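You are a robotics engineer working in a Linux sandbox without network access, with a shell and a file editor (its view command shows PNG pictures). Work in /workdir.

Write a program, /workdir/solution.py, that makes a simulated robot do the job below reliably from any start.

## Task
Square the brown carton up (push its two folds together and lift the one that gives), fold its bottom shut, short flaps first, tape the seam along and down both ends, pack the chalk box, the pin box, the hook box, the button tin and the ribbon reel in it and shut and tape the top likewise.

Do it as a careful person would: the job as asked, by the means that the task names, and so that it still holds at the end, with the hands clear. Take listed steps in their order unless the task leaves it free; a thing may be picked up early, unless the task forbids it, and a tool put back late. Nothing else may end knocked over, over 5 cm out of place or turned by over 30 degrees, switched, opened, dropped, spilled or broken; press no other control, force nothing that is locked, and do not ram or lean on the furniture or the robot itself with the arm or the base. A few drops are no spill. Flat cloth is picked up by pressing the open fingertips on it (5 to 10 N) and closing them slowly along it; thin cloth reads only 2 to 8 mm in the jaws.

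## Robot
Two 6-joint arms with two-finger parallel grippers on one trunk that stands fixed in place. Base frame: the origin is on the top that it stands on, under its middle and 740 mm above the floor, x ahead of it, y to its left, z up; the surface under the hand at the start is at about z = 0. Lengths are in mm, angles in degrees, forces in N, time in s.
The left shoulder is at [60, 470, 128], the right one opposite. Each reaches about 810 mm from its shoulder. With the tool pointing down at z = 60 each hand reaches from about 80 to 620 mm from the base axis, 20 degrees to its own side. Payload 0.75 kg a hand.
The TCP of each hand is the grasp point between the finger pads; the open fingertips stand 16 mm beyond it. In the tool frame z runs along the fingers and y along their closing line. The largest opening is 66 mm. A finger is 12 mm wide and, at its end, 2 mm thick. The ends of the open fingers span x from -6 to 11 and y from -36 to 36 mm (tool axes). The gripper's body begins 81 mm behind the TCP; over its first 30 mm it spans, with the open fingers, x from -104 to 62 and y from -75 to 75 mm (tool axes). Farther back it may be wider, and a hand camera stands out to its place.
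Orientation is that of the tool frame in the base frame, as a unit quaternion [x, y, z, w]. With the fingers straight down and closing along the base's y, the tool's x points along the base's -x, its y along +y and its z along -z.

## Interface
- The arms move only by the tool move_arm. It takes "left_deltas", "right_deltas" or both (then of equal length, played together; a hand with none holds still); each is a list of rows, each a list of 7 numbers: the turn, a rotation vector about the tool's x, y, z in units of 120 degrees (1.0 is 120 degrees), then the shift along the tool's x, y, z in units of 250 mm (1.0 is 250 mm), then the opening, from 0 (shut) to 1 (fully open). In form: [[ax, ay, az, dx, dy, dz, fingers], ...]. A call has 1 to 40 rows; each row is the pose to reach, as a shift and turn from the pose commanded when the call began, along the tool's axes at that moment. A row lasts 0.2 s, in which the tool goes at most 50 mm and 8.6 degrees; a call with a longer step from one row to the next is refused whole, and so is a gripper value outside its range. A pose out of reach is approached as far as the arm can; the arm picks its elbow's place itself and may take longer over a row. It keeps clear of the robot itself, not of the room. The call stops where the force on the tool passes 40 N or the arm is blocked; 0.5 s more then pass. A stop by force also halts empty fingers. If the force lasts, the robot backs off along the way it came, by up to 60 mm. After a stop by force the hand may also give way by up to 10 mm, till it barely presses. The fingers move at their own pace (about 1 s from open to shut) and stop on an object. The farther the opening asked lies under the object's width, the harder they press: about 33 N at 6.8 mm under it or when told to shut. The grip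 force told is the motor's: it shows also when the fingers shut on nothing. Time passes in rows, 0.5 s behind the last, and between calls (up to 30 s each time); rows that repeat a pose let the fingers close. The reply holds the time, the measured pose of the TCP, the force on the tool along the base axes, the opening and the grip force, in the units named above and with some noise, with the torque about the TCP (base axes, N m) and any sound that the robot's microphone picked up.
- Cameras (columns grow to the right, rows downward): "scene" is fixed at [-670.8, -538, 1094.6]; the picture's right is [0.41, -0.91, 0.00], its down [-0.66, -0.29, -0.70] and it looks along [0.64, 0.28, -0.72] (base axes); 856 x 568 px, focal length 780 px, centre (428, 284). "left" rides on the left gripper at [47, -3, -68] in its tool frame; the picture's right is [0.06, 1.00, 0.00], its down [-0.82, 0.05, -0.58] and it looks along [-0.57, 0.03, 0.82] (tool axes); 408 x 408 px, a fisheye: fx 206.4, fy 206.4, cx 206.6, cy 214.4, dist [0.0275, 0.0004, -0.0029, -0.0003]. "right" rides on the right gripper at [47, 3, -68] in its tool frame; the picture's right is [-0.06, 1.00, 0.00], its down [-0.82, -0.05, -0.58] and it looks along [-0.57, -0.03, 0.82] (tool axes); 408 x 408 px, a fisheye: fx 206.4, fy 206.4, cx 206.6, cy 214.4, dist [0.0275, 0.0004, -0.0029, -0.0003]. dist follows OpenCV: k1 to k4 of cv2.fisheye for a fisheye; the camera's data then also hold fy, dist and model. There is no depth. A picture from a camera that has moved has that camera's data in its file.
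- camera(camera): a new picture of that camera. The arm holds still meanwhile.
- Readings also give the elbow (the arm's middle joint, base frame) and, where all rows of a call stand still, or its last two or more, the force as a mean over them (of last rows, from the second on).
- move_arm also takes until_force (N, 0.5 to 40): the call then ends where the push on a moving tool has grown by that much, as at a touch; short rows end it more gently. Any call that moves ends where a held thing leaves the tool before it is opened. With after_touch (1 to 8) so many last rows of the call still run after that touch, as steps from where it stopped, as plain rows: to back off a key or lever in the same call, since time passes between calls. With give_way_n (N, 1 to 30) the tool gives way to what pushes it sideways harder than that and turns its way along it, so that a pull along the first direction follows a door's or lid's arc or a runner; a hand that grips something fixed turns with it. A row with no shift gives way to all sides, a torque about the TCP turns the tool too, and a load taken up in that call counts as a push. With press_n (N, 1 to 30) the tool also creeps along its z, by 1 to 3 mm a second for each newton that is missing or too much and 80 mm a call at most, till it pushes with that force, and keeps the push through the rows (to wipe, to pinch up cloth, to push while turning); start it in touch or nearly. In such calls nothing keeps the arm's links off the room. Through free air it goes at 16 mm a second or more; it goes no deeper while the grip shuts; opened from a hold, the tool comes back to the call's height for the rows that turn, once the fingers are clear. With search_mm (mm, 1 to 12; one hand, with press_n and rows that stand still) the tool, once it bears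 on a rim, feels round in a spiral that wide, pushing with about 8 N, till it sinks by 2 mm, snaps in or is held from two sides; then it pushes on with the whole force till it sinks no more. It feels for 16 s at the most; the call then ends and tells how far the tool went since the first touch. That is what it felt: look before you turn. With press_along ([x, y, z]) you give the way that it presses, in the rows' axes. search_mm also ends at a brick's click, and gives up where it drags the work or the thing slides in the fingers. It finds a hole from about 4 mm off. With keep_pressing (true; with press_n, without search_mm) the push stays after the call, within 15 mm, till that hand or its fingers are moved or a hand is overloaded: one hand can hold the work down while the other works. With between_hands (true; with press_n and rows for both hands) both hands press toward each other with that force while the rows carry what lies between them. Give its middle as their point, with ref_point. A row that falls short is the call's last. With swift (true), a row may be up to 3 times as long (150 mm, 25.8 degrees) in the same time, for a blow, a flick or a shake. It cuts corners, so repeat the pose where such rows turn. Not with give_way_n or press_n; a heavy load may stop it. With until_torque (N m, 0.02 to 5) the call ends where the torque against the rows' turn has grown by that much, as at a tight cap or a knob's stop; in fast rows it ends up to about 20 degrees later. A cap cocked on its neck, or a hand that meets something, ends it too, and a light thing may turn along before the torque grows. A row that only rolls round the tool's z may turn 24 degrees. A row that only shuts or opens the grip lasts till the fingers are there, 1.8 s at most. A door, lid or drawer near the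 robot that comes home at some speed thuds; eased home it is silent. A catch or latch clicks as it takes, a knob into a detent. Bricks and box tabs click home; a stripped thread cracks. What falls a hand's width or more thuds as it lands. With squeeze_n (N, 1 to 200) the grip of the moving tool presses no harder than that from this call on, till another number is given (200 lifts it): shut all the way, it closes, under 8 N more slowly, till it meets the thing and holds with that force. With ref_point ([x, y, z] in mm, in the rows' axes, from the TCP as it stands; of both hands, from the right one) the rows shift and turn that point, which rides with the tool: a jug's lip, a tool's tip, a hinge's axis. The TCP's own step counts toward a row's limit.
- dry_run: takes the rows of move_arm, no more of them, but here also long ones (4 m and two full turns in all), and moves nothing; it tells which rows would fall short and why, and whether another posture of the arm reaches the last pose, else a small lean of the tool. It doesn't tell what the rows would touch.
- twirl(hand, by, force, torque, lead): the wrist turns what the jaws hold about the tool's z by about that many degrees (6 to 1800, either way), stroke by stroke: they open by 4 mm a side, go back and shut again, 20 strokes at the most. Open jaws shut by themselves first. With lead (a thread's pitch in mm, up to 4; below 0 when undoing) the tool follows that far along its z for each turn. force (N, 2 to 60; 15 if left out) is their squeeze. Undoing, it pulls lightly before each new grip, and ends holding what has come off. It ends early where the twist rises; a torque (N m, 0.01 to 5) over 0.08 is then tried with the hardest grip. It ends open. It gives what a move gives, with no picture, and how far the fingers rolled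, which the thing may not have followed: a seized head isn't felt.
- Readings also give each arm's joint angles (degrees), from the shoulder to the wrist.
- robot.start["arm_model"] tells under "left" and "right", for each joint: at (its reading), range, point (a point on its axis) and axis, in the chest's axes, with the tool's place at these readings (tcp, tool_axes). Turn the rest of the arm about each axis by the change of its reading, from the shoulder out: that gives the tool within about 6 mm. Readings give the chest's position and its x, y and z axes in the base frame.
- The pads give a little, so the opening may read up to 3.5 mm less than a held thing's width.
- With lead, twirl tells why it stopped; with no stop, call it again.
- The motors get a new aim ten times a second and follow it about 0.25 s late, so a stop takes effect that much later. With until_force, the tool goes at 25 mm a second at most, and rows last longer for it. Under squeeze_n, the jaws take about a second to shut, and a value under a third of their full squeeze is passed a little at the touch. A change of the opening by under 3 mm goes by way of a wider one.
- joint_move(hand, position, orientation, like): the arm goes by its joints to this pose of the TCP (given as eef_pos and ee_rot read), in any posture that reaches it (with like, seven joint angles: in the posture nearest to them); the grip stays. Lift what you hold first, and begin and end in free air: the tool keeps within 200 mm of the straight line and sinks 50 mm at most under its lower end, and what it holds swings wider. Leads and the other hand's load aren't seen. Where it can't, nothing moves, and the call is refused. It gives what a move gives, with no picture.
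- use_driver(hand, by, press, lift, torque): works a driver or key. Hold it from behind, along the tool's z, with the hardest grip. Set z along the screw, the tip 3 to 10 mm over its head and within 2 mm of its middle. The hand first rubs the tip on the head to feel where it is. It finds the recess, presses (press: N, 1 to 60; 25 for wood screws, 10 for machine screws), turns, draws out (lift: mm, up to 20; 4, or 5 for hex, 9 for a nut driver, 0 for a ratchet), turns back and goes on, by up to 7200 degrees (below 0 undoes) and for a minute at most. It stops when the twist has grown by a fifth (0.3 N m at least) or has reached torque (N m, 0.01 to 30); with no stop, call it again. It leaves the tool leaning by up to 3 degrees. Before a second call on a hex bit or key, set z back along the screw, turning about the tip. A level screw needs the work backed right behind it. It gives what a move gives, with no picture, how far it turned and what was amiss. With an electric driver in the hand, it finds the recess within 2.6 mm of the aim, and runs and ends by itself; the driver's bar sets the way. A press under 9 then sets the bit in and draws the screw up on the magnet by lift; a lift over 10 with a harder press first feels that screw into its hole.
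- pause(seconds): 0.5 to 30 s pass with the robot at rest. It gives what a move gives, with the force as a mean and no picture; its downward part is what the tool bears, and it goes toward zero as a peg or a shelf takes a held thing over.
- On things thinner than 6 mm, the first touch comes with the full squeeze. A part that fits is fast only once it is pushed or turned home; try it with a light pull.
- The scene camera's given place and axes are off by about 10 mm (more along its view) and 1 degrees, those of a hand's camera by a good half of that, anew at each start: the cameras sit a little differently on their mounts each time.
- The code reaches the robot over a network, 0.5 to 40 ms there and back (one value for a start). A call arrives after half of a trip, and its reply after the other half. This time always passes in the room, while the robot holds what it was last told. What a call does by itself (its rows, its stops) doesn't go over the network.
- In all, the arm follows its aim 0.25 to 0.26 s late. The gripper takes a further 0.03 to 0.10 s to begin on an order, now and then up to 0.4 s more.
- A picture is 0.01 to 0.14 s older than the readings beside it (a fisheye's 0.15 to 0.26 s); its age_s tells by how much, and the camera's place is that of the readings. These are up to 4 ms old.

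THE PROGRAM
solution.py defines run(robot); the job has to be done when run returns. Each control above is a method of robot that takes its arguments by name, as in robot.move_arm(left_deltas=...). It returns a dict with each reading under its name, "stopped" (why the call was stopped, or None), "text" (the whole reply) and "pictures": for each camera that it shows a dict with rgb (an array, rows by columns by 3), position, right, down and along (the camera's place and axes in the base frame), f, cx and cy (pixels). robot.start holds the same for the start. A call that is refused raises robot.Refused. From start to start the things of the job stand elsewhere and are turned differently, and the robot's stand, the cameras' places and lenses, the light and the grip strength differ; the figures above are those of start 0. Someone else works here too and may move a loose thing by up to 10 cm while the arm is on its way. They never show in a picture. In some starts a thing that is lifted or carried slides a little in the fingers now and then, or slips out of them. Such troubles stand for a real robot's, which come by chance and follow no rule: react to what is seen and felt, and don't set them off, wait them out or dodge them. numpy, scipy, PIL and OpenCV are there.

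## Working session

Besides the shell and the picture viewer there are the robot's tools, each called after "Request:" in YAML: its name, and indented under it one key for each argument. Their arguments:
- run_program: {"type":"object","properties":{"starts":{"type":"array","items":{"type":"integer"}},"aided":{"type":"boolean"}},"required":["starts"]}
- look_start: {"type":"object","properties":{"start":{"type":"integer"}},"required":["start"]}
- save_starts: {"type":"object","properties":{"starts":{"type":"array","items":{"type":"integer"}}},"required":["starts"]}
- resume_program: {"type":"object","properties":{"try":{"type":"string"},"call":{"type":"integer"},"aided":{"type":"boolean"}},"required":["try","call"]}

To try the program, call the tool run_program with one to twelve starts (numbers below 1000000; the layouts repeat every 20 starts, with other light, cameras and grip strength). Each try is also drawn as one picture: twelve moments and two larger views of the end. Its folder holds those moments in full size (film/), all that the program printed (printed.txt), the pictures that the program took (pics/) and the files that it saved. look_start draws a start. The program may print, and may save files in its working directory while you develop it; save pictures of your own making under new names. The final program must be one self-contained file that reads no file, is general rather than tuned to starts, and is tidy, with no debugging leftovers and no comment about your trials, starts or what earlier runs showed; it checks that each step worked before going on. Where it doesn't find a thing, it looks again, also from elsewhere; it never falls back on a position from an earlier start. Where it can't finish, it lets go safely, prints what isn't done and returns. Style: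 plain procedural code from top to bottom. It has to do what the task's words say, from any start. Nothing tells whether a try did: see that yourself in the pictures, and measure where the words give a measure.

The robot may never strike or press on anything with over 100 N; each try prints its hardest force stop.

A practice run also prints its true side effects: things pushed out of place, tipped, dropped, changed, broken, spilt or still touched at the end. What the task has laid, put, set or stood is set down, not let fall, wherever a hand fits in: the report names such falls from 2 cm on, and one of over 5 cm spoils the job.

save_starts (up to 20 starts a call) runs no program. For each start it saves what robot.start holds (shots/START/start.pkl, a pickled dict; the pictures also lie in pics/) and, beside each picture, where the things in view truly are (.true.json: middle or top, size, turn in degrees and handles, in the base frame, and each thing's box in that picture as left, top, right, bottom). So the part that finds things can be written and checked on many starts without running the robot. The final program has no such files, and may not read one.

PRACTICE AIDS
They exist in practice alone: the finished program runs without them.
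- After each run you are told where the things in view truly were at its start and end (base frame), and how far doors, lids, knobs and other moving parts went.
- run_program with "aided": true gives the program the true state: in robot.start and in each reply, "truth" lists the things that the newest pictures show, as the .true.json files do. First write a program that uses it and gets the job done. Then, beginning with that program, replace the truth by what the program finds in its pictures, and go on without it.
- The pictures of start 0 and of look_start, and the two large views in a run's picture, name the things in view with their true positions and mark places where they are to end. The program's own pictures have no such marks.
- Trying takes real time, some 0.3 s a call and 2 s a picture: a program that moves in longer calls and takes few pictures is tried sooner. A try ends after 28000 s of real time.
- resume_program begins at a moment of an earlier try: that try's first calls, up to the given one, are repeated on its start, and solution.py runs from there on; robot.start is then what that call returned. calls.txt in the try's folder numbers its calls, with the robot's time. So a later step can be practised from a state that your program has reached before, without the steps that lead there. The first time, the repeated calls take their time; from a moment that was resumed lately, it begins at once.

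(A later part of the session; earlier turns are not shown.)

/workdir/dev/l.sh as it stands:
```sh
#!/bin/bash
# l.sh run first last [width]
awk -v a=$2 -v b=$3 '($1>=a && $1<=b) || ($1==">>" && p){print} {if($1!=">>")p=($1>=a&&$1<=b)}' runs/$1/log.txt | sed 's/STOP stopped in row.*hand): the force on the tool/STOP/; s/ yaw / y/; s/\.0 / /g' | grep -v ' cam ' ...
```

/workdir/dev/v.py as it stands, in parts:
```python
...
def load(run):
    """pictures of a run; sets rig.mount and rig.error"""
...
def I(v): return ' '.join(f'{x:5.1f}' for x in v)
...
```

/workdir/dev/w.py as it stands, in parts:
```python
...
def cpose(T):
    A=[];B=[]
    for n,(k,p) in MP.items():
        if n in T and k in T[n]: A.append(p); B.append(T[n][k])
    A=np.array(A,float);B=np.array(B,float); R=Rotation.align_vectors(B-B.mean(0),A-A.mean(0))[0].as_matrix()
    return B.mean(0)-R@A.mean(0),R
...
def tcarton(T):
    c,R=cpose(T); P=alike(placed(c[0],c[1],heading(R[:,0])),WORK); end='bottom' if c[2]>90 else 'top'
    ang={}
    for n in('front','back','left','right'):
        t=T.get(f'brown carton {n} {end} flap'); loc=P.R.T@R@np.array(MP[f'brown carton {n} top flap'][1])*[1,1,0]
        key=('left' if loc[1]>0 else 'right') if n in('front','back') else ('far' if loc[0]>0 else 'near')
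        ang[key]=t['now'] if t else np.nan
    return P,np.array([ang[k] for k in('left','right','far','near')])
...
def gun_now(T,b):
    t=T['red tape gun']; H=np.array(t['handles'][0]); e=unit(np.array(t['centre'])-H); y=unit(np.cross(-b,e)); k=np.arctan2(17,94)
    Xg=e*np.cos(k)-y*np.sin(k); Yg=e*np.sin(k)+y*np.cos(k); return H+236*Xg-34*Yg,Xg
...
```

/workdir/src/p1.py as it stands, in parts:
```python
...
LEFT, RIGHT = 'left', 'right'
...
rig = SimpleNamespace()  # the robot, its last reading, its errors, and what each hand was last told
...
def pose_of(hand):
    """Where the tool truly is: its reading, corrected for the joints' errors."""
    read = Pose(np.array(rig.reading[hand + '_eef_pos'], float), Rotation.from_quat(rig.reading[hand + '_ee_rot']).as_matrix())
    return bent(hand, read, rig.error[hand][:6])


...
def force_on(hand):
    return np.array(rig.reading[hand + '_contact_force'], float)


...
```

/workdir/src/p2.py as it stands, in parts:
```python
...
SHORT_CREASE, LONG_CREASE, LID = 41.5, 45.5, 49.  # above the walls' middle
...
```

Request:
run_program:
  starts: [7,5,11]
  aided: true

```text
start 7: the program ran to its end; ended at 519 s after 265 calls; force stops 1, the hardest at 42 N; side effects: pk goods was pushed out of place; carton is still touched; carton back is still touched; picture: runs/061_start7/film.png
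truly, at the start (base frame, mm): brown carton middle [68.0, -226.0, 2.0], turned -111.0 degrees; chalk box middle [256.0, 164.0, 26.0], turned -105.0 degrees; brown carton inside top [31.0, -212.0, 79.0], turned -111.0 degrees; pin box middle [125.0, 6.0, 23.0], turned -98.0 degrees; hook box middle [144.0, 104.0, 25.0], turned -102.0 degrees; button tin middle [220.0, -18.0, 26.0], turned -101.0 degrees; ribbon reel middle [240.0, 72.0, 26.0], turned -111.0 degrees; carton leaflet middle [402.0, -312.0, 133.0], turned -85.0 degrees; trimmings board middle [191.0, 83.0, 6.0], turned -101.0 degrees; brown carton left top flap middle [156.0, -221.0, 8.0], turned to 0.0 degrees (shut 90.0, open 0.0); brown carton left wall middle [81.0, -193.0, 8.0], turned to 2.0 degrees (shut 90.0, open 0.0); brown carton front top flap middle [147.0, -255.0, 2.0], turned to 0.0 degrees (shut 90.0, open 0.0); green t-shirt middle [583.0, 54.0, 29.0]; brown carton left bottom flap middle [6.0, -165.0, 8.0], turned to 0.0 degrees (shut 90.0, open 0.0); brown carton back top flap middle [94.0, -395.0, 11.0], turned to 0.0 degrees (shut 90.0, open 0.0); brown carton front bottom flap middle [-10.0, -196.0, 2.0], turned to 0.0 degrees (shut 90.0, open 0.0)
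truly, at the end (base frame, mm): brown carton middle [194.0, 56.0, 47.0], turned 16.0 degrees; chalk box middle [217.0, 386.0, 26.0], turned -103.0 degrees; brown carton inside top [216.0, -18.0, 8.0], turned 16.0 degrees; pin box middle [90.0, 225.0, 23.0], turned -96.0 degrees; hook box middle [107.0, 323.0, 25.0], turned -100.0 degrees; button tin middle [186.0, 202.0, 26.0], turned -100.0 degrees; ribbon reel middle [204.0, 293.0, 26.0], turned -110.0 degrees; brown carton back wall middle [236.0, -92.0, 47.0], turned to 89.8 degrees (shut 90.0, open 0.0); brown carton front top flap middle [194.0, 56.0, 131.0], turned to -0.2 degrees (shut 90.0, open 0.0); brown carton back top flap middle [235.0, -87.0, 131.0], turned to 7.9 degrees (shut 90.0, open 0.0); brown carton back bottom flap middle [226.0, -55.0, 2.0], turned to 90.5 degrees (shut 90.0, open 0.0); brown carton front bottom flap middle [205.0, 19.0, 2.0], turned to 90.5 degrees (shut 90.0, open 0.0); brown carton left bottom flap middle [145.0, -38.0, 8.0], turned to 92.9 degrees (shut 90.0, open 0.0); brown carton right bottom flap middle [286.0, 3.0, 8.0], turned to 93.3 degrees (shut 90.0, open 0.0); brown carton left wall middle [108.0, -49.0, 47.0], turned to 90.2 degrees (shut 90.0, open 0.0); brown carton right wall middle [323.0, 13.0, 47.0], turned to 90.2 degrees (shut 90.0, open 0.0)
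truly, parts that move: brown carton left top flap turns from 90 (shut) to 0 (open) degrees: 0 at the start, 0 to 0.1 on the way, 0.1 at the end; brown carton left wall turns from 90 (shut) to 0 (open) degrees: 2 at the start, 2 to 135 on the way, 90.2 at the end; brown carton front top flap turns from 90 (shut) to 0 (open) degrees: 0 at the start, -3.8 to 1.4 on the way, -0.2 at the end; brown carton left bottom flap turns from 90 (shut) to 0 (open) degrees: 0 at the start, 0 to 152 on the way, 92.9 at the end; brown carton back top flap turns from 90 (shut) to 0 (open) degrees: 0 at the start, -0.4 to 18.7 on the way, 7.9 at the end; brown carton front bottom flap turns from 90 (shut) to 0 (open) degrees: 0 at the start, -67.2 to 90.6 on the way, 90.5 at the end; brown carton back wall turns from 90 (shut) to 0 (open) degrees: 178 at the start, 45 to 178 on the way, 89.8 at the end; brown carton back bottom flap turns from 90 (shut) to 0 (open) degrees: 0 at the start, -64.9 to 90.7 on the way, 90.5 at the end
83-111 open_sleeve t164 c 193,-33,80 yaw 62 v 88,-47,0 lW=88
112-118 overbend t205 c 173,-72,80 yaw 61 v 88,-48,0 lW=93
121-127 push_past_pole t226 c 124,-163,78 yaw 61 v 88,-48,0 lW=84
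128-137 stand_on_top t247 c 203,-9,122 yaw 14 v -1,0,-100 lW=85
141-148 spread_long_flaps t269 c 200,-11,122 yaw 12 v 0,0,-100 bB=-34 fB=-36 lW=84
152-175 fold_short_flaps t312 c 199,-11,122 yaw 12 v 0,0,-100 bB=-34 fB=-35 lB=98 lW=87 rB=98
179-191 bring_to_work t333 c 200,-21,122 yaw 15 v 0,0,-100 bB=-26 fB=-21 lB=92 lW=88 rB=92
192-204 fold_long_flaps t370 c 209,-51,119 yaw 15 v -1,2,-100 bB=90 bT=18 fB=14 lB=92 lW=88 rB=93
207-211 hold_long_flaps t385 in 216,-77,160 yaw -178.0 bB=88 bT=13 fB=90 lB=93 rB=94
  224 grip m0.76 val 0,1 roller 143,34,116 err -9,-4,0
  230 grip m0.77 val 1,1 roller 142,33,115 err 0,-7,3
224-247 tape_seam t469 c 216,-73,121 yaw 2 v 0,0,-100 bB=91 bT=8 fB=91 lB=94 lW=90
  !265 turn_over stopped in row 6 (left hand): the force on the tool passed its limit at 42 N (the readings are from after the stop); the commanded pose is now the measured one 
n.py", line 1603, in run
    else: _run(Spy(robot))
          ~~~~^^^^^^^^^^^^
  File "solution.py", line 1449, in run
    turn_over(box)
    ~~~~~~~~~^^^^^
  File "solution.py", line 1587, in w
    try: r=fn(*a,**k)
           ~~^^^^^^^^
  File "solution.py", line 1325, in turn_over
    go((180, 50, 1, -9), mm=6, hold=1)
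    ~~^^^^^^^^^^^^^^^^^^^^^^^^^^^^^^^^
  File "solution.py", line 1316, in go
    move(left=list(left), right=list(right), **options)
    ~~~~^^^^^^^^^^^^^^^^^^^^^^^^^^^^^^^^^^^^^^^^^^^^^^^
  File "solution.py", line 257, in move
    return play(in_steps(ways, mm, deg), **options)
  File "solution.py", line 238, in play
    raise Trouble('the arm was stopped: ' + stopped)
<run_path>.Trouble: the arm was stopped: stopped in row 6 (left hand): the force on the tool passed its limit at 42 N (the readings are from after the stop); the commanded pose is now the measured one

start 5: the program ran to its end; ended at 796 s after 426 calls; force stops 1, the hardest at 61 N; side effects: pk goods was pushed out of place; picture: runs/061_start5/film.png
truly, at the start (base frame, mm): chalk box middle [364.0, -40.0, 26.0], turned 179.0 degrees; brown carton inside top [83.0, -274.0, 79.0], turned -66.0 degrees; pin box middle [180.0, 50.0, 23.0], turned -174.0 degrees; hook box middle [280.0, 54.0, 25.0], turned -178.0 degrees; button tin middle [178.0, -48.0, 26.0], turned -178.0 degrees; ribbon reel middle [270.0, -46.0, 26.0], turned 172.0 degrees; brown carton back top flap middle [257.0, -361.0, 11.0], turned to 0.0 degrees (shut 90.0, open 0.0); brown carton back wall middle [180.0, -395.0, 11.0], turned to 178.0 degrees (shut 90.0, open 0.0); carton leaflet middle [475.0, -335.0, 133.0], turned -94.0 degrees; purple shorts middle [465.0, 284.0, 22.0]; brown carton back bottom flap middle [104.0, -429.0, 11.0], turned to 0.0 degrees (shut 90.0, open 0.0); brown carton front top flap middle [196.0, -224.0, 2.0], turned to 0.0 degrees (shut 90.0, open 0.0); red tape gun middle [170.0, -683.0, 29.0], turned -18.0 degrees; brown carton left top flap middle [178.0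, -194.0, 8.0], turned to 0.0 degrees (shut 90.0, open 0.0); brown carton left wall middle [105.0, -226.0, 8.0], turned to 2.0 degrees (shut 90.0, open 0.0); brown carton front bottom flap middle [43.0, -292.0, 2.0], turned to 0.0 degrees (shut 90.0, open 0.0)
truly, at the end (base frame, mm): brown carton middle [278.0, -94.0, 155.0], turned -20.0 degrees; chalk box middle [229.0, 199.0, 26.0], turned 168.0 degrees; brown carton inside top [291.0, -56.0, 79.0], turned -20.0 degrees; pin box middle [80.0, 342.0, 23.0], turned 171.0 degrees; hook box middle [178.0, 330.0, 25.0], turned 175.0 degrees; button tin middle [54.0, 247.0, 26.0], turned 168.0 degrees; ribbon reel middle [143.0, 226.0, 26.0], turned 158.0 degrees; brown carton front top flap middle [249.0, -172.0, 154.0], turned to 1.5 degrees (shut 90.0, open 0.0); brown carton front bottom flap middle [290.0, -58.0, 193.0], turned to -102.0 degrees (shut 90.0, open 0.0); brown carton left top flap middle [145.0, -131.0, 79.0], turned to -0.6 degrees (shut 90.0, open 0.0); brown carton left wall middle [173.0, -56.0, 79.0], turned to 89.6 degrees (shut 90.0, open 0.0); brown carton left bottom flap middle [223.0, -29.0, 79.0], turned to 89.1 degrees (shut 90.0, open 0.0); brown carton right top flap middle [355.0, -206.0, 79.0], turned to 1.4 degrees (shut 90.0, open 0.0); brown carton right bottom flap middle [362.0, -78.0, 78.0], turned to 88.6 degrees (shut 90.0, open 0.0); brown carton right wall middle [383.0, -132.0, 79.0], turned to 89.6 degrees (shut 90.0, open 0.0); brown carton back top flap middle [250.0, -173.0, 6.0], turned to 5.9 degrees (shut 90.0, open 0.0)
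truly, parts that move: brown carton back top flap turns from 90 (shut) to 0 (open) degrees: 0 at the start, 0 to 17.1 on the way, 5.9 at the end; brown carton back wall turns from 90 (shut) to 0 (open) degrees: 178 at the start, 45 to 178 on the way, 92.6 at the end; brown carton back bottom flap turns from 90 (shut) to 0 (open) degrees: 0 at the start, -68.2 to 90.4 on the way, 49.9 at the end; brown carton front top flap turns from 90 (shut) to 0 (open) degrees: 0 at the start, -5.6 to 10.5 on the way, 1.5 at the end; brown carton left top flap turns from 90 (shut) to 0 (open) degrees: 0 at the start, -0.6 to 0 on the way, -0.6 at the end; brown carton left wall turns from 90 (shut) to 0 (open) degrees: 2 at the start, 2 to 135 on the way, 89.6 at the end; brown carton front bottom flap turns from 90 (shut) to 0 (open) degrees: 0 at the start, -170 to 0.7 on the way, -102 at the end; brown carton left bottom flap turns from 90 (shut) to 0 (open) degrees: 0 at the start, 0 to 149.2 on the way, 89.1 at the end
  !140 open_sleeve None right hand out of reach, approached as far as the arm can: row 6 (row 6: the arm would meet the robot's body; short by 8.0 mm and 0.0 degrees)
136-167 open_sleeve t235 in 192,50,79 yaw -107.0 lW=2
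189-219 open_sleeve t308 c 185,-41,81 yaw 58 v 85,-52,0 lW=88
220-226 overbend t350 c 165,-68,80 yaw 58 v 85,-52,0 lW=93
  235 see carton err 6,12,0 m0.75 pics 1 val 79 true 83 BAD
229-235 push_past_pole t374 c 104,-165,77 yaw 58 v 85,-53,1 lW=83
236-245 stand_on_top t396 c 208,-19,122 yaw 13 v 0,0,-100 lW=83
  248 see carton err 3,-1,5 m0.62 pics 2 val 9,-1,2,0,-1 true -7 -0 -2 0 0 BAD
249-256 spread_long_flaps t422 c 204,-18,122 yaw 10 v 0,0,-100 bB=-36 fB=-35 lW=85
260-283 fold_short_flaps t465 c 202,-17,122 yaw 11 v 0,0,-100 bB=-36 fB=-35 lB=94 lW=87 rB=94
287-299 bring_to_work t486 c 198,-23,121 yaw 13 v 0,0,-100 bB=-28 fB=-22 lB=90 lW=87 rB=90
300-320 fold_long_flaps t529 c 208,-63,120 yaw 14 v 0,1,-100 bB=90 bT=15 fB=-18 lB=90 lW=87 rB=90
  322 see carton err 0,-5,6 m0.55 pics 1 val 6,49,88,84,92 true -3 -18 90 90 90 BAD
323-327 hold_long_flaps t544 in 218,-75,159 yaw -170.0 bB=90 bT=17 fB=-21 lB=90 rB=91
  356 grip m0.73 val 12,7 roller 120,35,139 err -4,1,3
  362 grip m0.69 val 12,7 roller 120,34,138 err 0,3,1
356-379 tape_seam t660 c 168,-53,121 yaw 2 v 0,0,-100 bB=53 fB=-40 lB=90 lW=87 rB=90
401-408 turn_over t739 c 208,-2,158 yaw 18 v 5,-68,73 bB=52 bT=7 fB=-108 lB=88 lW=88 rB=89
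  !412 see_carton None heard: thud
  NOT SEEN carton
e "solution.py", line 1603, in run
    else: _run(Spy(robot))
          ~~~~^^^^^^^^^^^^
  File "solution.py", line 1451, in run
    spread_long_flaps(box, UPRIGHT, 110)
    ~~~~~~~~~~~~~~~~~^^^^^^^^^^^^^^^^^^^
  File "solution.py", line 1587, in w
    try: r=fn(*a,**k)
           ~~^^^^^^^^
  File "solution.py", line 1101, in spread_long_flaps
    swing_both(at, (-25, 70))
    ~~~~~~~~~~^^^^^^^^^^^^^^^
  File "solution.py", line 1089, in swing_both
    swing(**{hand: way[0] for hand, way in on_both_sides(at, [step]).items()})
    ~~~~~^^^^^^^^^^^^^^^^^^^^^^^^^^^^^^^^^^^^^^^^^^^^^^^^^^^^^^^^^^^^^^^^^^^^^
  File "solution.py", line 273, in swing
    paths[LEFT] = joint_path(LEFT, rig.aim[LEFT], left)
                  ~~~~~~~~~~^^^^^^^^^^^^^^^^^^^^^^^^^^^
  File "solution.py", line 263, in joint_path
    raise Trouble('a place is out of reach')
<run_path>.Trouble: a place is out of reach

start 11: the program ran to its end; ended at 541 s after 274 calls; force stops 1, the hardest at 42 N; side effects: pk goods was pushed out of place; carton back is still touched; carton back top is still touched; carton front bottom is still touched; picture: runs/061_start11/film.png
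truly, at the start (base frame, mm): brown carton middle [138.0, -253.0, 2.0], turned -92.0 degrees; chalk box middle [188.0, 60.0, 26.0], turned 87.0 degrees; brown carton inside top [99.0, -251.0, 79.0], turned -92.0 degrees; pin box middle [282.0, 242.0, 23.0], turned 95.0 degrees; hook box middle [284.0, 142.0, 25.0], turned 91.0 degrees; button tin middle [184.0, 246.0, 26.0], turned 91.0 degrees; ribbon reel middle [184.0, 154.0, 26.0], turned 81.0 degrees; carton leaflet middle [470.0, -345.0, 133.0], turned -90.0 degrees; trimmings board middle [234.0, 153.0, 6.0], turned 91.0 degrees; brown carton front top flap middle [222.0, -256.0, 2.0], turned to 0.0 degrees (shut 90.0, open 0.0); brown carton left top flap middle [220.0, -221.0, 8.0], turned to 0.0 degrees (shut 90.0, open 0.0); brown carton back top flap middle [216.0, -406.0, 11.0], turned to 0.0 degrees (shut 90.0, open 0.0); brown carton left wall middle [140.0, -217.0, 8.0], turned to 2.0 degrees (shut 90.0, open 0.0); brown carton back wall middle [132.0, -402.0, 11.0], turned to 178.0 degrees (shut 90.0, open 0.0); green t-shirt middle [633.0, 4.0, 29.0]; purple shorts middle [465.0, 284.0, 22.0]
truly, at the end (base frame, mm): brown carton middle [204.0, 52.0, 73.0], turned 15.0 degrees; chalk box middle [161.0, 189.0, 26.0], turned 89.0 degrees; pin box middle [251.0, 373.0, 23.0], turned 96.0 degrees; hook box middle [255.0, 273.0, 25.0], turned 92.0 degrees; button tin middle [158.0, 370.0, 26.0], turned 92.0 degrees; ribbon reel middle [155.0, 283.0, 26.0], turned 82.0 degrees; brown carton front bottom flap middle [201.0, 65.0, 66.0], turned to -161.7 degrees (shut 90.0, open 0.0); brown carton back top flap middle [251.0, -101.0, 131.0], turned to 8.1 degrees (shut 90.0, open 0.0); brown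 carton back wall middle [249.0, -93.0, 48.0], turned to 92.6 degrees (shut 90.0, open 0.0); brown carton front top flap middle [207.0, 41.0, 156.0], turned to -3.0 degrees (shut 90.0, open 0.0); brown carton back bottom flap middle [238.0, -49.0, 2.0], turned to 79.7 degrees (shut 90.0, open 0.0); brown carton left bottom flap middle [153.0, -31.0, 19.0], turned to 89.8 degrees (shut 90.0, open 0.0); brown carton right bottom flap middle [297.0, 3.0, 19.0], turned to 89.7 degrees (shut 90.0, open 0.0); brown carton left top flap middle [122.0, -61.0, 139.0], turned to 0.0 degrees (shut 90.0, open 0.0); brown carton left wall middle [119.0, -49.0, 61.0], turned to 87.4 degrees (shut 90.0, open 0.0); brown carton right top flap middle [338.0, -4.0, 139.0], turned to -0.1 degrees (shut 90.0, open 0.0)
truly, parts that move: brown carton front top flap turns from 90 (shut) to 0 (open) degrees: 0 at the start, -18.2 to 1.4 on the way, -3 at the end; brown carton left top flap turns from 90 (shut) to 0 (open) degrees: 0 at the start, 0 to 0 on the way, 0 at the end; brown carton back top flap turns from 90 (shut) to 0 (open) degrees: 0 at the start, 0 to 12.9 on the way, 8.1 at the end; brown carton left wall turns from 90 (shut) to 0 (open) degrees: 2 at the start, 2 to 135 on the way, 87.4 at the end; brown carton back wall turns from 90 (shut) to 0 (open) degrees: 178 at the start, 45 to 178 on the way, 92.6 at the end; brown carton left bottom flap turns from 90 (shut) to 0 (open) degrees: 0 at the start, 0 to 148.9 on the way, 89.8 at the end; brown carton front bottom flap turns from 90 (shut) to 0 (open) degrees: 0 at the start, -170 to 0.6 on the way, -161.7 at the end; brown carton back bottom flap turns from 90 (shut) to 0 (open) degrees: 0 at the start, -69.4 to 90.4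 on the way, 79.7 at the end
90-119 open_sleeve t177 c 182,-33,81 yaw 57 v 84,-54,0 lW=88
120-126 overbend t219 c 165,-65,80 yaw 57 v 84,-55,0 lW=93
  128 see carton err 10,5,0 m0.69 pics 1 val 90 true 93 BAD
129-135 push_past_pole t236 c 100,-164,78 yaw 57 v 84,-55,0 lW=85
136-145 stand_on_top t257 c 205,-16,122 yaw 11 v 1,0,-100 lW=82
149-156 spread_long_flaps t279 c 200,-17,122 yaw 9 v 0,0,-100 bB=-37 fB=-34 lW=84
160-183 fold_short_flaps t322 c 198,-17,122 yaw 10 v 0,0,-100 bB=-37 fB=-34 lB=96 lW=87 rB=96
187-200 bring_to_work t345 c 198,-24,122 yaw 14 v 0,0,-100 bB=-28 fB=-21 lB=92 lW=87 rB=92
201-212 fold_long_flaps t381 c 211,-67,121 yaw 14 v 0,0,-100 bB=90 bT=10 fB=-6 lB=93 lW=87 rB=91
  214 see carton err 11,1,3 m0.65 pics 1 val -3,47,88,92,91 true -3 -6 90 93 91 BAD
215-219 hold_long_flaps t396 in 214,-73,160 yaw -166.0 bB=90 bT=13 fB=-15 fT=-6 lB=90 rB=91
  234 grip m0.72 val 7,4 roller 130,35,130 err 5,-3,2
  240 grip m0.73 val 8,4 roller 129,34,131 err 2,0,5
234-257 tape_seam t487 c 210,-37,121 yaw -4 v 0,0,-100 bB=53 fB=-40 fT=-5 lB=90 lW=87 rB=91
  !274 turn_over stopped in row 39 (left hand): the force on the tool passed its limit at 42 N (the readings are from after the stop); the commanded pose is now the measured one 
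-9) for angle, height, share in (
    ~~^^^^^^^^^^^^^^^^^^^^^^^^^^^^^^^^^^^^^^^^^^^^^^^^^^^^^^^^^^^
        (0, 150, 0), (15, 180, 0.2), (45, 190, 0.4), (90, 190, 0.6), (135, 190, 0.8), (165, 120, 1), (180, 80, 1))], mm=15, deg=6)
        ^^^^^^^^^^^^^^^^^^^^^^^^^^^^^^^^^^^^^^^^^^^^^^^^^^^^^^^^^^^^^^^^^^^^^^^^^^^^^^^^^^^^^^^^^^^^^^^^^^^^^^^^^^^^^^^^^^^^^^^^^^
  File "solution.py", line 1316, in go
    move(left=list(left), right=list(right), **options)
    ~~~~^^^^^^^^^^^^^^^^^^^^^^^^^^^^^^^^^^^^^^^^^^^^^^^
  File "solution.py", line 257, in move
    return play(in_steps(ways, mm, deg), **options)
  File "solution.py", line 238, in play
    raise Trouble('the arm was stopped: ' + stopped)
<run_path>.Trouble: the arm was stopped: stopped in row 39 (left hand): the force on the tool passed its limit at 42 N (the readings are from after the stop); the commanded pose is now the measured one
```

```bash
cd /workdir; dev/l.sh 061_start11 197 214 175; echo; dev/l.sh 061_start7 189 211 175
```

```text
197 bring_to_work t341 l 175,72,218 e -1,-1,2 F -1,2,0 w3 | r 224,-112,217 e -2,1,0 F -2,-1,0 w2 | c 197,-21,122 y13 v 0,0,-100 bB=-21 fB=-20 lB=92 lW=87 rB=92  
198 bring_to_work t343 r 225,-112,217 e -1,0,0 F -1,-2,-1 w40 | c 197,-21,122 y13 v 0,0,-100 bB=-28 fB=-20 lB=92 lW=87 rB=92  
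199 bring_to_work t344 r 233,-133,276 e 1,3,-7 F 0,0,-2 w40 | c 197,-21,122 y14 v 0,0,-100 bB=-28 fB=-20 lB=92 lW=87 rB=92  
200 bring_to_work t345 l 176,69,217 e -1,-4,7 F 0,0,5 w3 | c 198,-24,122 y14 v 0,0,-100 bB=-28 fB=-21 lB=92 lW=87 rB=92  
>> 187-200 bring_to_work t345 c 198,-24,122 y14 v 0,0,-100 bB=-28 fB=-21 lB=92 lW=87 rB=92
201 fold_long_flaps t349 r 258,-186,289 e 2,4,-3 F 2,2,0 w56 | c 199,-25,121 y14 v 0,0,-100 bB=-28 fB=-21 lB=92 lW=87 rB=92  
202 fold_long_flaps t350 r 256,-183,182 e 2,0,5 F 0,0,1 w56 | c 199,-25,121 y13 v 0,0,-100 bB=-28 fB=-21 lB=92 lW=87 rB=92  
203 fold_long_flaps t351 r 254,-183,177 e -1,1,0 F 1,0,0 w56 | c 199,-25,121 y13 v 0,0,-100 bB=-28 fB=-21 lB=92 lW=87 rB=92  
204 fold_long_flaps t357 r 222,-56,187 e 1,5,13 F 0,0,13 w56 | c 199,-23,121 y14 v 0,0,-100 bB=90 fB=-20 lB=90 lW=88 rB=91  
205 fold_long_flaps t360 l 176,69,215 e 0,-3,5 F -1,-1,1 w40 | c 199,-23,121 y14 v 0,0,-100 bB=90 fB=-26 lB=90 lW=88 rB=91  
206 fold_long_flaps t361 l 169,92,267 e -1,-4,-9 F 0,-2,-2 w40 | c 199,-23,121 y14 v 0,0,-100 bB=90 fB=-26 lB=90 lW=88 rB=91  
207 fold_long_flaps t364 l 165,151,291 e 1,-5,-1 F 0,-2,1 w56 | c 199,-23,121 y14 v 0,0,-100 bB=90 fB=-26 lB=90 lW=88 rB=91  
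208 fold_long_flaps t365 l 166,147,183 e 1,-2,6 F 0,-1,2 w56 | c 199,-23,121 y14 v 0,0,-100 bB=90 fB=-26 lB=90 lW=88 rB=91  
209 fold_long_flaps t366 l 166,149,176 e 0,0,-1 F 0,1,1 w56 | c 199,-23,121 y14 v 0,0,-100 bB=90 fB=-26 lB=90 lW=88 rB=91  
210 fold_long_flaps t373 l 200,22,180 e 1,0,2 F -1,4,6 w56 | c 211,-67,121 y14 v 0,1,-100 bB=90 bT=11 fB=-6 lB=93 lW=87 rB=91  
211 fold_long_flaps t378 l 200,22,180 e 1,0,2 F -1,5,9 w56 | r 224,-59,179 e 2,3,6 F 1,-2,10 w56 | c 211,-67,121 y14 v 0,1,-100 bB=90 bT=11 fB=-6 lB=93 lW=87 rB=91  
212 fold_long_flaps t381 l 183,72,251 e -2,-4,-9 F 2,-4,0 w56 | c 211,-67,121 y14 v 0,0,-100 bB=90 bT=10 fB=-6 lB=93 lW=87 rB=91  
>> 201-212 fold_long_flaps t381 c 211,-67,121 y14 v 0,0,-100 bB=90 bT=10 fB=-6 lB=93 lW=87 rB=91
213 see_carton t383 l 202,124,394 e -1,0,-6 F -2,3,-4 w66 | c 211,-67,121 y14 v 0,1,-100 bB=90 bT=10 fB=-6 lB=93 lW=87 rB=91  
>>   214 see carton err 11,1,3 m0.65 pics 1 val -3,47,88,92,91 true -3 -6 90 93 91 BAD

189 bring_to_work t331 r 225,-111,217 e 0,3,-2 F -1,0,-1 w40 | c 200,-18,122 y15 v 0,0,-100 bB=-26 fB=-20 lB=92 lW=88 rB=92  
190 bring_to_work t332 r 230,-134,275 e -1,3,-9 F 0,0,-2 w40 | c 200,-18,122 y15 v 0,0,-100 bB=-26 fB=-20 lB=92 lW=88 rB=92  
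191 bring_to_work t333 l 175,69,217 e 1,-2,7 F 0,0,5 w2 | c 200,-21,122 y15 v 0,0,-100 bB=-26 fB=-21 lB=92 lW=88 rB=92  
>> 179-191 bring_to_work t333 c 200,-21,122 y15 v 0,0,-100 bB=-26 fB=-21 lB=92 lW=88 rB=92
192 fold_long_flaps t337 r 257,-186,288 e 1,5,-4 F 1,1,0 w56 | c 200,-21,121 y15 v 0,0,-100 bB=-26 fB=-21 lB=92 lW=88 rB=92  
193 fold_long_flaps t338 r 255,-181,182 e 1,3,5 F 0,0,1 w56 | c 200,-22,121 y15 v 0,0,-100 bB=-26 fB=-21 lB=92 lW=88 rB=92  
194 fold_long_flaps t339 r 254,-183,175 e 0,0,-2 F 1,1,1 w56 | c 200,-22,121 y15 v 0,0,-100 bB=-26 fB=-21 lB=92 lW=88 rB=92  
195 fold_long_flaps t345 r 221,-58,186 e 0,3,13 F 1,-1,13 w56 | c 200,-19,121 y15 v 0,0,-100 bB=90 fB=-21 lB=92 lW=88 rB=92  
196 fold_long_flaps t346 r 222,-57,186 e 0,4,15 F 1,0,14 w56 | c 200,-19,121 y15 v 0,0,-100 bB=90 fB=-21 lB=92 lW=88 rB=92  
197 fold_long_flaps t348 l 175,69,214 e 1,-2,4 F 0,0,1 w40 | c 200,-20,121 y15 v 0,0,-100 bB=90 fB=-27 lB=92 lW=88 rB=92  
198 fold_long_flaps t349 l 169,90,269 e 1,-4,-7 F 0,0,-1 w40 | c 200,-19,121 y15 v 0,0,-100 bB=90 fB=-27 lB=92 lW=88 rB=92  
199 fold_long_flaps t353 l 164,151,292 e 1,-4,0 F 1,-2,2 w56 | c 200,-19,121 y15 v 0,0,-100 bB=90 fB=-27 lB=92 lW=88 rB=92  
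200 fold_long_flaps t354 l 167,147,183 e 2,-2,6 F 1,0,1 w56 | c 200,-20,121 y15 v 0,0,-100 bB=90 fB=-27 lB=92 lW=88 rB=92  
201 fold_long_flaps t355 l 166,150,175 e 1,1,-2 F 0,-2,2 w56 | c 200,-20,121 y15 v 0,0,-100 bB=90 fB=-27 lB=92 lW=88 rB=92  
202 fold_long_flaps t362 l 199,18,195 e 0,-4,17 F -1,4,17 w56 | c 209,-51,119 y15 v -1,3,-100 bB=90 bT=18 fB=43 lB=92 lW=88 rB=92  
203 fold_long_flaps t367 l 199,18,195 e 0,-4,17 F -1,3,16 w56 | r 221,-58,181 e 0,3,11 F 0,-3,13 w56 | c 209,-51,119 y15 v -1,2,-100 bB=90 bT=18 fB=45 lB=92 lW=88 rB=92  
204 fold_long_flaps t370 l 183,73,251 e -2,-3,-9 F 1,-4,0 w56 | c 209,-51,119 y15 v -1,2,-100 bB=90 bT=18 fB=14 lB=92 lW=88 rB=93  
>> 192-204 fold_long_flaps t370 c 209,-51,119 y15 v -1,2,-100 bB=90 bT=18 fB=14 lB=92 lW=88 rB=93
205 see_carton t372 l 201,125,393 e -1,0,-7 F -2,3,-2 w66 | c 209,-51,119 y15 v -1,2,-100 bB=90 bT=18 fB=14 lB=92 lW=88 rB=93  
>>   206 see carton err -1,-5,4 m0.58 pics 1 val 3,22,92,86,92 true -2 14 90 92 93
207 hold_long_flaps t378 l 104,-35,272 e -4,-1,-6 F 0,6,-2 w50 | c 209,-51,120 y15 v -1,2,-100 bB=90 bT=18 fB=14 lB=92 lW=88 rB=93  
208 hold_long_flaps t379 l 110,-47,249 e -3,-1,-2 F -2,0,2 w50 | c 209,-51,120 y15 v -1,2,-100 bB=90 bT=18 fB=18 lB=92 lW=88 rB=93  
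209 hold_long_flaps t380 l 111,-47,248 e -2,-1,-3 F -1,-1,2 w50 | c 209,-51,120 y15 v -1,2,-100 bB=90 bT=18 fB=19 lB=92 lW=88 rB=93  
210 hold_long_flaps t383 l 122,-79,198 e -4,2,29 F -6,8,30 w52 | c 209,-52,119 y15 v -1,2,-100 bB=91 bT=19 fB=76 lB=94 lW=88 rB=101  
211 hold_long_flaps t385 r 263,-183,268 e -2,1,-12 F 1,0,-2 w56 | in 216,-77,160 y-178 bB=88 bT=13 fB=90 lB=93 rB=94  
>> 207-211 hold_long_flaps t385 in 216,-77,160 y-178 bB=88 bT=13 fB=90 lB=93 rB=94
```

```bash
cd /workdir && dev/l.sh 061_start7 224 265 185 | sed 's/v [-0-9,]* //; s/ lB=.*rB=[0-9]*//; s/tape_seam/ts/; s/turn_over/to/' ; for d in runs/061_*; do ls -l --time-style=full-iso $d/rig.pkl $d/log.txt | awk '{print $7,$9}'; done
```

```text
>>   224 grip m0.76 val 0,1 roller 143,34,116 err -9,-4,0
225 ts t410 r 39,-658,293 e -3,0,-6 F 0,0,-5 w22 | c 216,-77,121 y2 bB=88 bT=12 fB=90 lB=93 lW=90  
226 ts t419 r 249,-333,468 e 3,-1,-4 F 2,0,-1 w22 | c 216,-77,121 y2 bB=88 bT=12 fB=90 lB=93 lW=90  
227 ts t420 r 218,-311,491 e 3,-1,-6 F 1,0,-2 w22 | c 216,-77,121 y2 bB=88 bT=12 fB=90 lB=93 lW=90  
228 ts t424 r 360,-75,299 e -2,-1,-13 F -2,-1,-6 w22 | c 216,-76,121 y2 bB=88 bT=12 fB=90 lB=93 lW=90  
229 ts t425 r 361,-74,306 e -1,0,-6 F -2,0,-5 w22 | c 216,-76,121 y2 bB=88 bT=12 fB=90 lB=93 lW=90  
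>>   230 grip m0.77 val 1,1 roller 142,33,115 err 0,-7,3
231 ts t434 r 224,-82,367 e 6,-3,23 F 2,0,14 w22 | c 216,-76,121 y2 bB=91 bT=12 fB=91 lB=94 lW=90  heard: rip, rip, rip, rip
232 ts t435 r 223,-82,367 e 5,-3,23 F 2,0,12 w22 | c 216,-76,121 y2 bB=91 bT=12 fB=91 lB=94 lW=90  
233 ts t440 l 202,-11,199 e 2,1,0 F 1,0,2 w30 | c 216,-80,120 y2 bB=91 bT=15 fB=91 fT=-4 lB=94 lW=90  
234 ts t441 l 202,-13,198 e 1,-1,-1 F 0,0,1 w30 | c 216,-80,120 y2 bB=91 bT=15 fB=91 fT=-4 lB=94 lW=90  
235 ts t442 l 202,-19,185 e 1,-7,23 F 1,-1,18 w30 | c 216,-80,120 y2 bB=91 bT=15 fB=91 fT=-4 lB=94 lW=90  
236 ts t451 r -32,-90,295 e 5,-2,-1 F 1,-1,0 w22 | c 216,-77,121 y2 bB=90 bT=12 fB=91 lB=94 lW=90  heard: rip, rip, rip, rip, rip
237 ts t454 r -4,-86,264 e 0,1,12 F -1,0,8 w24 | c 216,-76,121 y2 bB=90 bT=12 fB=91 lB=94 lW=90  heard: rip, rip
238 ts t455 r 8,-85,270 e -1,1,7 F -1,2,7 w26 | c 216,-76,121 y2 bB=90 bT=12 fB=91 lB=94 lW=90  
239 ts t456 r 18,-85,280 e 0,0,9 F -1,1,8 w26 | c 216,-77,121 y2 bB=90 bT=12 fB=91 lB=94 lW=90  
240 ts t458 r 30,-85,287 e 1,1,9 F -2,0,8 w26 | c 216,-77,121 y2 bB=90 bT=12 fB=91 lB=94 lW=90  heard: rip
241 ts t459 r 42,-84,296 e 1,0,11 F -2,1,10 w27 | c 216,-77,121 y2 bB=91 bT=12 fB=91 lB=94 lW=90  
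242 ts t460 r 54,-84,303 e 1,0,13 F -1,1,9 w28 | c 216,-77,121 y2 bB=91 bT=12 fB=91 lB=94 lW=90  
243 ts t462 r 66,-85,308 e 2,-1,14 F -1,0,11 w28 | c 216,-77,121 y2 bB=91 bT=12 fB=91 lB=94 lW=90  
244 ts t463 r 23,-100,307 e 8,1,12 F 2,0,9 w28 | c 216,-77,121 y2 bB=91 bT=13 fB=91 lB=94 lW=90  
245 ts t465 r 14,-172,373 e -3,-2,-12 F 0,1,-6 w22 | c 216,-76,121 y2 bB=91 bT=12 fB=91 lB=94 lW=90  heard: snap
246 ts t467 l 282,28,246 e 1,0,-5 F -3,2,-1 w30 | c 216,-73,121 y2 bB=91 bT=8 fB=91 lB=94 lW=90  
247 ts t469 r 114,-301,404 e -3,0,-1 F 0,0,-3 w22 | c 216,-73,121 y2 bB=91 bT=8 fB=91 lB=94 lW=90  
>> 224-247 ts t469 c 216,-73,121 y2 bB=91 bT=8 fB=91 lB=94 lW=90
248 put_gun t478 r 67,-665,214 e 5,0,-15 F 0,-2,-4 w22 | c 216,-73,121 y2 bB=91 bT=8 fB=91 lB=94 lW=90  
249 put_gun t478 r 47,-656,204 e 5,2,-15 F -1,-2,-4 w22 | c 216,-73,121 y2 bB=91 bT=8 fB=91 lB=94 lW=90  
250 put_gun t480 r 51,-650,88 e 10,8,-11 F -1,0,-3 w22 | c 216,-73,121 y2 bB=91 bT=8 fB=91 lB=94 lW=90  
251 put_gun t481 r 44,-655,95 e 3,2,-4 F 1,1,-6 w22 | c 216,-73,121 y2 bB=91 bT=8 fB=91 lB=94 lW=90  
252 put_gun t484 r 42,-660,29 e 1,-3,0 F -1,0,0 w22 | c 216,-73,121 y2 bB=91 bT=8 fB=91 lB=94 lW=90  
253 put_gun t485 r 43,-659,28 e 1,-1,-1 F -1,-2,-1 w22 | c 216,-73,121 y2 bB=91 bT=8 fB=91 lB=94 lW=90  
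254 put_gun t487 r 43,-659,28 e 1,-1,-1 F -1,0,0 w54 | c 216,-73,121 y2 bB=91 bT=8 fB=91 lB=94 lW=90  
255 put_gun t488 r 44,-657,144 e 3,1,-5 F 0,-1,-2 w54 | c 216,-73,121 y2 bB=91 bT=8 fB=91 lB=94 lW=90  
256 see_carton t497 l 207,123,390 e 5,-2,-11 F 1,0,-2 w66 | r 204,-166,396 e 5,-1,-4 F 0,-1,-1 w66 | c 216,-73,121 y2 bB=91 bT=8 fB=91 lB=94 lW=90  
257 see_carton t498 l 207,123,390 e 5,-2,-10 F 0,1,-1 w66 | r 204,-166,396 e 5,-1,-4 F -1,-1,-2 w66 | c 216,-73,121 y2 bB=91 bT=8 fB=91 lB=94 lW=90  
>>   259 see carton err 0,-3,-1 m0.71 pics 2 val 0,80,77,93,92 true 0 91 91 94 94
260 to t504 l 217,42,198 e -1,0,-1 F 0,0,2 w0 | r 218,-193,194 e 1,0,-4 F 1,2,1 w66 | c 216,-72,121 y2 bB=91 bT=8 fB=91  
261 to t505 l 215,36,119 e -3,2,-4 F -2,3,0 w0 | r 217,-189,122 e 0,-3,-1 F 0,-1,1 w66 | c 216,-72,121 y2 bB=91 bT=8 fB=91  
262 to t506 l 218,34,121 e -1,0,-2 F -1,1,-1 w0 | r 217,-187,120 e 0,-2,-3 F -2,-1,1 w66 | c 216,-72,121 y2 bB=91 bT=8 fB=91  
263 to t508 l 230,18,124 e 11,8,0 F -5,24,8 w0 | r 223,-170,120 e 7,-8,-3 F -5,-25,10 w66 | c 224,-70,121 y2 bB=91 bT=8 fB=91  
264 to t517 l 189,64,89 e 5,0,0 F -1,14,2 w0 | r 237,-114,81 e 17,-9,-7 F 2,-14,-1 w66 | c 215,-19,66 y17 bB=90 bT=8 fB=90  
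265 to t519 l 190,67,63 e 7,3,4 F -1,5,4 w0 | r 239,-112,60 e 19,-8,2 F 0,-5,2 w66 | c 215,-18,47 y16 bB=90 bT=8 fB=90 STOP passed i 
>> n.py", line 1603, in run
05:39:59.027064219 runs/061_start11/log.txt
05:25:08.735040240 runs/061_start11/rig.pkl
05:48:13.299077532 runs/061_start5/log.txt
05:25:09.447040259 runs/061_start5/rig.pkl
05:39:04.487062750 runs/061_start7/log.txt
05:25:09.377047892 runs/061_start7/rig.pkl
```

View /workdir/runs/061_start7/film.png

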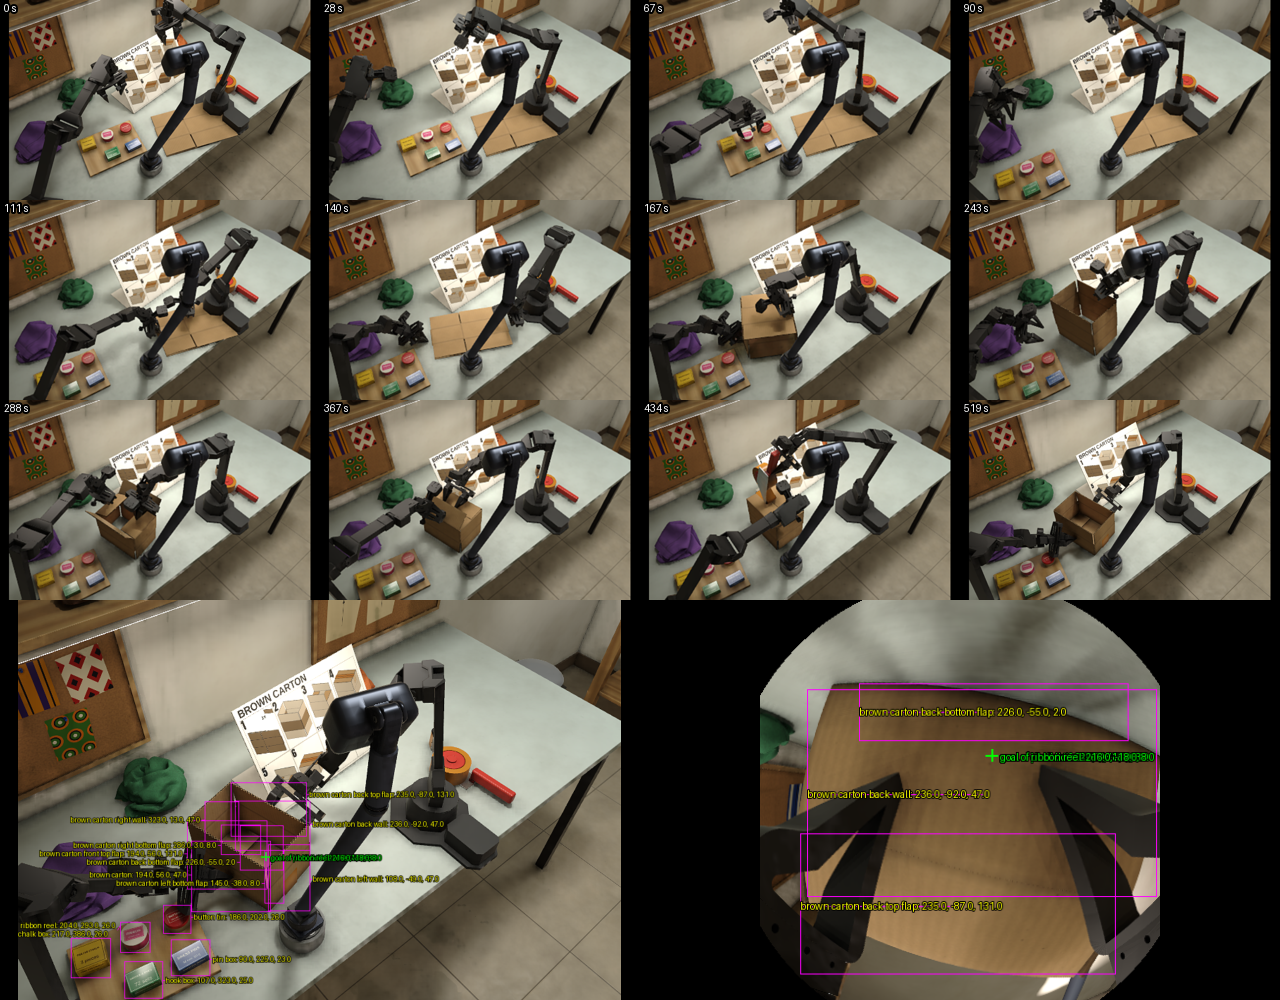

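```bash
cd /workdir
cat > dev/gun.py <<'E'
import sys; sys.path.insert(0,'/workdir/dev')
from v import *
run=sys.argv[1]; load(run); C=pickle.load(open(f'/workdir/runs/{run}/calls.pkl','rb'))
for c in C:
    if not int(sys.argv[2])<=c['n']<=int(sys.argv[3]): continue
    T={t['name']:t for t in c['read'].get('truth',[])}
    if 'red tape gun' not in T: continue
    P,_=tcarton(T); m=cpose(T)[0][2]; a,b=P.R[:,0],P.R[:,1]; p,Xg=gun_now(T,b); rig.reading=c['read']
    q=P.R.T@(p-P.p)-Z*(m+LID); ty=pose_of(RIGHT).R[:,1]
    print(c['n'],'roller',I(q),'lean',I([np.degrees(np.arcsin(Xg@a)),np.degrees(np.arcsin(Xg@b))]),'hand lean',I([np.degrees(np.arcsin(-ty[2]))]),'w',c['read']['right_width'],'F',I(P.R.T@force_on(RIGHT)),[l for l in c['read']['text'].split('\n') if 'heard' in l])
E
python3 dev/gun.py 061_start7 228 247; python3 dev/gun.py 061_start11 238 257;  cat dev/e24.py | head -70
```

```text
228 roller 144.9  -4.1 -59.8 lean  10.6  -1.5 hand lean  10.6 w 21.9 F  -2.4  -1.3  -5.6 []
229 roller 148.4   2.9 -52.7 lean  11.5   0.3 hand lean  11.1 w 21.9 F  -1.9  -0.1  -4.8 []
231 roller  29.8   3.8   9.0 lean  17.2   1.8 hand lean  15.3 w 21.9 F   1.7  -0.4  14.0 ['heard: rip, rip, rip, rip']
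232 roller  27.6   4.0   8.6 lean  16.7   1.9 hand lean  14.9 w 21.9 F   1.8   0.4  12.5 []
233 roller  25.5   5.7   8.7 lean  16.1   1.3 hand lean  14.3 w 21.9 F   2.1   0.1  13.2 []
234 roller  25.5   5.7   8.7 lean  16.1   1.3 hand lean  14.3 w 21.9 F   2.0   0.7  12.7 []
235 roller  25.5   5.7   8.7 lean  16.1   1.3 hand lean  14.3 w 21.9 F   2.0   0.2  12.9 []
236 roller -97.0  -0.1   9.7 lean  63.8   0.6 hand lean  58.3 w 22.3 F   1.0  -1.2   0.5 ['heard: rip, rip, rip, rip, rip']
237 roller -51.6   5.1   8.9 lean  74.3   1.1 hand lean  63.9 w 24.0 F  -0.9   0.2   7.7 ['heard: rip, rip']
238 roller -40.6   4.5  11.1 lean  73.1   0.6 hand lean  59.0 w 25.6 F  -1.2   2.4   7.4 []
239 roller -36.6   4.6  10.5 lean  69.4   0.6 hand lean  55.0 w 25.7 F  -1.2   1.3   8.4 []
240 roller -28.4   2.6  11.0 lean  67.0  -0.0 hand lean  51.2 w 26.4 F  -1.9   0.3   8.3 ['heard: rip']
241 roller -22.7   3.3  10.7 lean  63.8   0.0 hand lean  47.2 w 27.1 F  -2.0   0.7  10.1 []
242 roller -19.1   2.9   7.9 lean  60.0   0.1 hand lean  43.4 w 27.5 F  -1.3   1.0   8.9 []
243 roller -11.6   2.7   8.1 lean  57.5   0.1 hand lean  39.7 w 27.9 F  -0.8   0.2  10.9 []
244 roller -54.2 -11.3   8.6 lean  58.3   0.1 hand lean  40.2 w 27.9 F   1.9   0.2   9.0 []
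245 roller -139.6 -121.1  23.5 lean  29.9  -9.9 hand lean  30.8 w 22.1 F   0.4   1.1  -5.5 ['heard: snap']
246 roller -140.6 -124.3  23.2 lean  29.5 -10.0 hand lean  30.8 w 22.1 F  -0.5   1.1  -5.0 []
247 roller -46.3 -249.9  54.9 lean  30.3  -7.6 hand lean  31.2 w 22.1 F   0.1  -0.2  -3.2 []
238 roller 151.6   0.1 -66.8 lean  10.4  -0.9 hand lean  10.6 w 21.5 F  -3.8  -2.0  -6.8 []
239 roller 151.6   9.7 -55.7 lean  11.0   0.8 hand lean  10.7 w 21.5 F  -1.5  -1.4  -4.8 []
241 roller  24.9   5.9   8.4 lean  15.9   1.6 hand lean  14.6 w 21.8 F   3.6   1.3  13.6 []
242 roller  24.8   6.1   8.3 lean  15.9   1.6 hand lean  14.6 w 21.8 F   3.4   2.0  14.2 []
243 roller  14.1  -3.0   7.6 lean  13.5  -4.3 hand lean  13.1 w 21.8 F   1.6   1.4  11.5 []
244 roller  13.6  -3.6   7.6 lean  13.3  -4.9 hand lean  12.9 w 21.3 F   0.7   0.8  11.2 []
245 roller  11.6  -1.9   7.8 lean  12.8  -4.8 hand lean  12.8 w 21.3 F   0.4   2.0  10.5 []
246 roller -107.1  -8.7   8.2 lean  59.8  -3.0 hand lean  57.3 w 21.8 F   1.6   0.1   0.7 []
247 roller -57.7   4.9   7.9 lean  71.8  -1.1 hand lean  62.0 w 24.1 F  -2.0   2.9   8.8 []
248 roller -53.1   7.3   6.5 lean  68.7  -0.9 hand lean  57.9 w 24.8 F  -1.5   4.3   5.8 []
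249 roller -50.4   9.5   7.1 lean  65.3  -0.3 hand lean  53.6 w 25.3 F  -2.1   4.6   7.6 []
250 roller -44.8  12.3   6.5 lean  61.9  -0.0 hand lean  49.9 w 25.2 F  -2.3   5.4   7.4 []
251 roller -41.2  13.4   6.5 lean  58.9   0.1 hand lean  45.9 w 25.7 F  -2.5   5.5   7.9 []
252 roller -37.7  14.8   6.4 lean  55.6   0.4 hand lean  42.1 w 25.9 F  -3.4   5.1   9.7 []
253 roller -32.3  16.7   6.2 lean  51.9   0.9 hand lean  37.8 w 26.3 F  -2.0   5.4   9.1 []
254 roller -77.2   6.4   8.3 lean  51.4   2.6 hand lean  39.5 w 26.5 F   0.9   9.1  10.5 []
255 roller -142.1 -111.7  33.1 lean  28.4 -11.4 hand lean  30.4 w 21.8 F   0.6   0.2  -5.2 []
256 roller -99.4 -177.0  31.3 lean  30.6  -0.5 hand lean  30.3 w 21.8 F  -1.1   1.0  -6.0 []
257 roller   2.2 -297.7  51.7 lean  28.8   0.6 hand lean  29.4 w 21.8 F  -1.7   0.7  -6.7 []
def run(robot):
    init(robot); takegun(); c,a,b=sframe(); h=170
    G,mv,off=tape(h,c,a,b)
    def rd():
        p,R=meas('right'); P=p+R@S.prel+R@S.Rrel@[236,-34,0]-c; return np.array([P@a,P@b,P[2]])
    def m(x,z,l):
        go('right',*G(x,h+z,l),mm=8,deg=2.5,hold=1); print((x,z,l),rd().round(),roller(c,a,b).round(),np.round(S.last['right_contact_force']),np.round(sframe()[0][:2]),ang('right bottom flap')); return 'snap' in S.last['text']
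    go('right',S.cmd['right'][0]+Z*120)
    p,R=G(100,150,10); p=p+[-30,-230,0]
    jgo('right',p,R); go('right',*G(160,h+25,10)); go('right',*G(155,h-50,5),hold=1); settle('right'); look()
    regun(c,a,b)
    for x,z,l in ((140,-50,5),(100,-50,5),(85,-50,5),(88,-25,5),(90,0,5),(90,14,5),(75,14,8),(60,0,10),(40,-12,10),(0,-12,10)): m(x,z,l)
    R=tilted(-b,48,b); q=tipat(c+a*-10+b*54+Z*(h+3),R); S.grip['left']=1
    p0,R0=S.cmd['left']
    play({'left':way('left',[(p0+Z*50,R0),(p0+Z*50+b*90,R0),up(q,40),up(q,15)])}); settle('left'); go('left',*up(q,-22),mm=8,hold=1)
    save('scene','s0',1)
    off-=b*6
    for x,z,l in ((-40,-15,20),(-80,-15,36),(-100,-10,50),(-108,-2,55),(-114,0,55),(-120,0,55),(-124,-2,55),(-122,-10,55),(-112,-18,55)): m(x,z,l)
    save('scene','s1',1)
    for x,z,l in ((-100,-26,55),(-92,-36,55),(-90,-50,55)): m(x,z,l)
    save('scene','s2',1)
    for l in (50,46,42,38,34,30):
        if m(-90,-50,l): break
    else:
        for z in (-58,-66,-74,-82):
            if m(-95,z,l): break
    save('scene','s3',1)
    go('right',S.cmd['right'][0]-a*55,mm=10); save('scene','s4',1)
    go('right',S.cmd['right'][0]+Z*90-b*50,mm=15); save('scene','s5',1)
    done()
```

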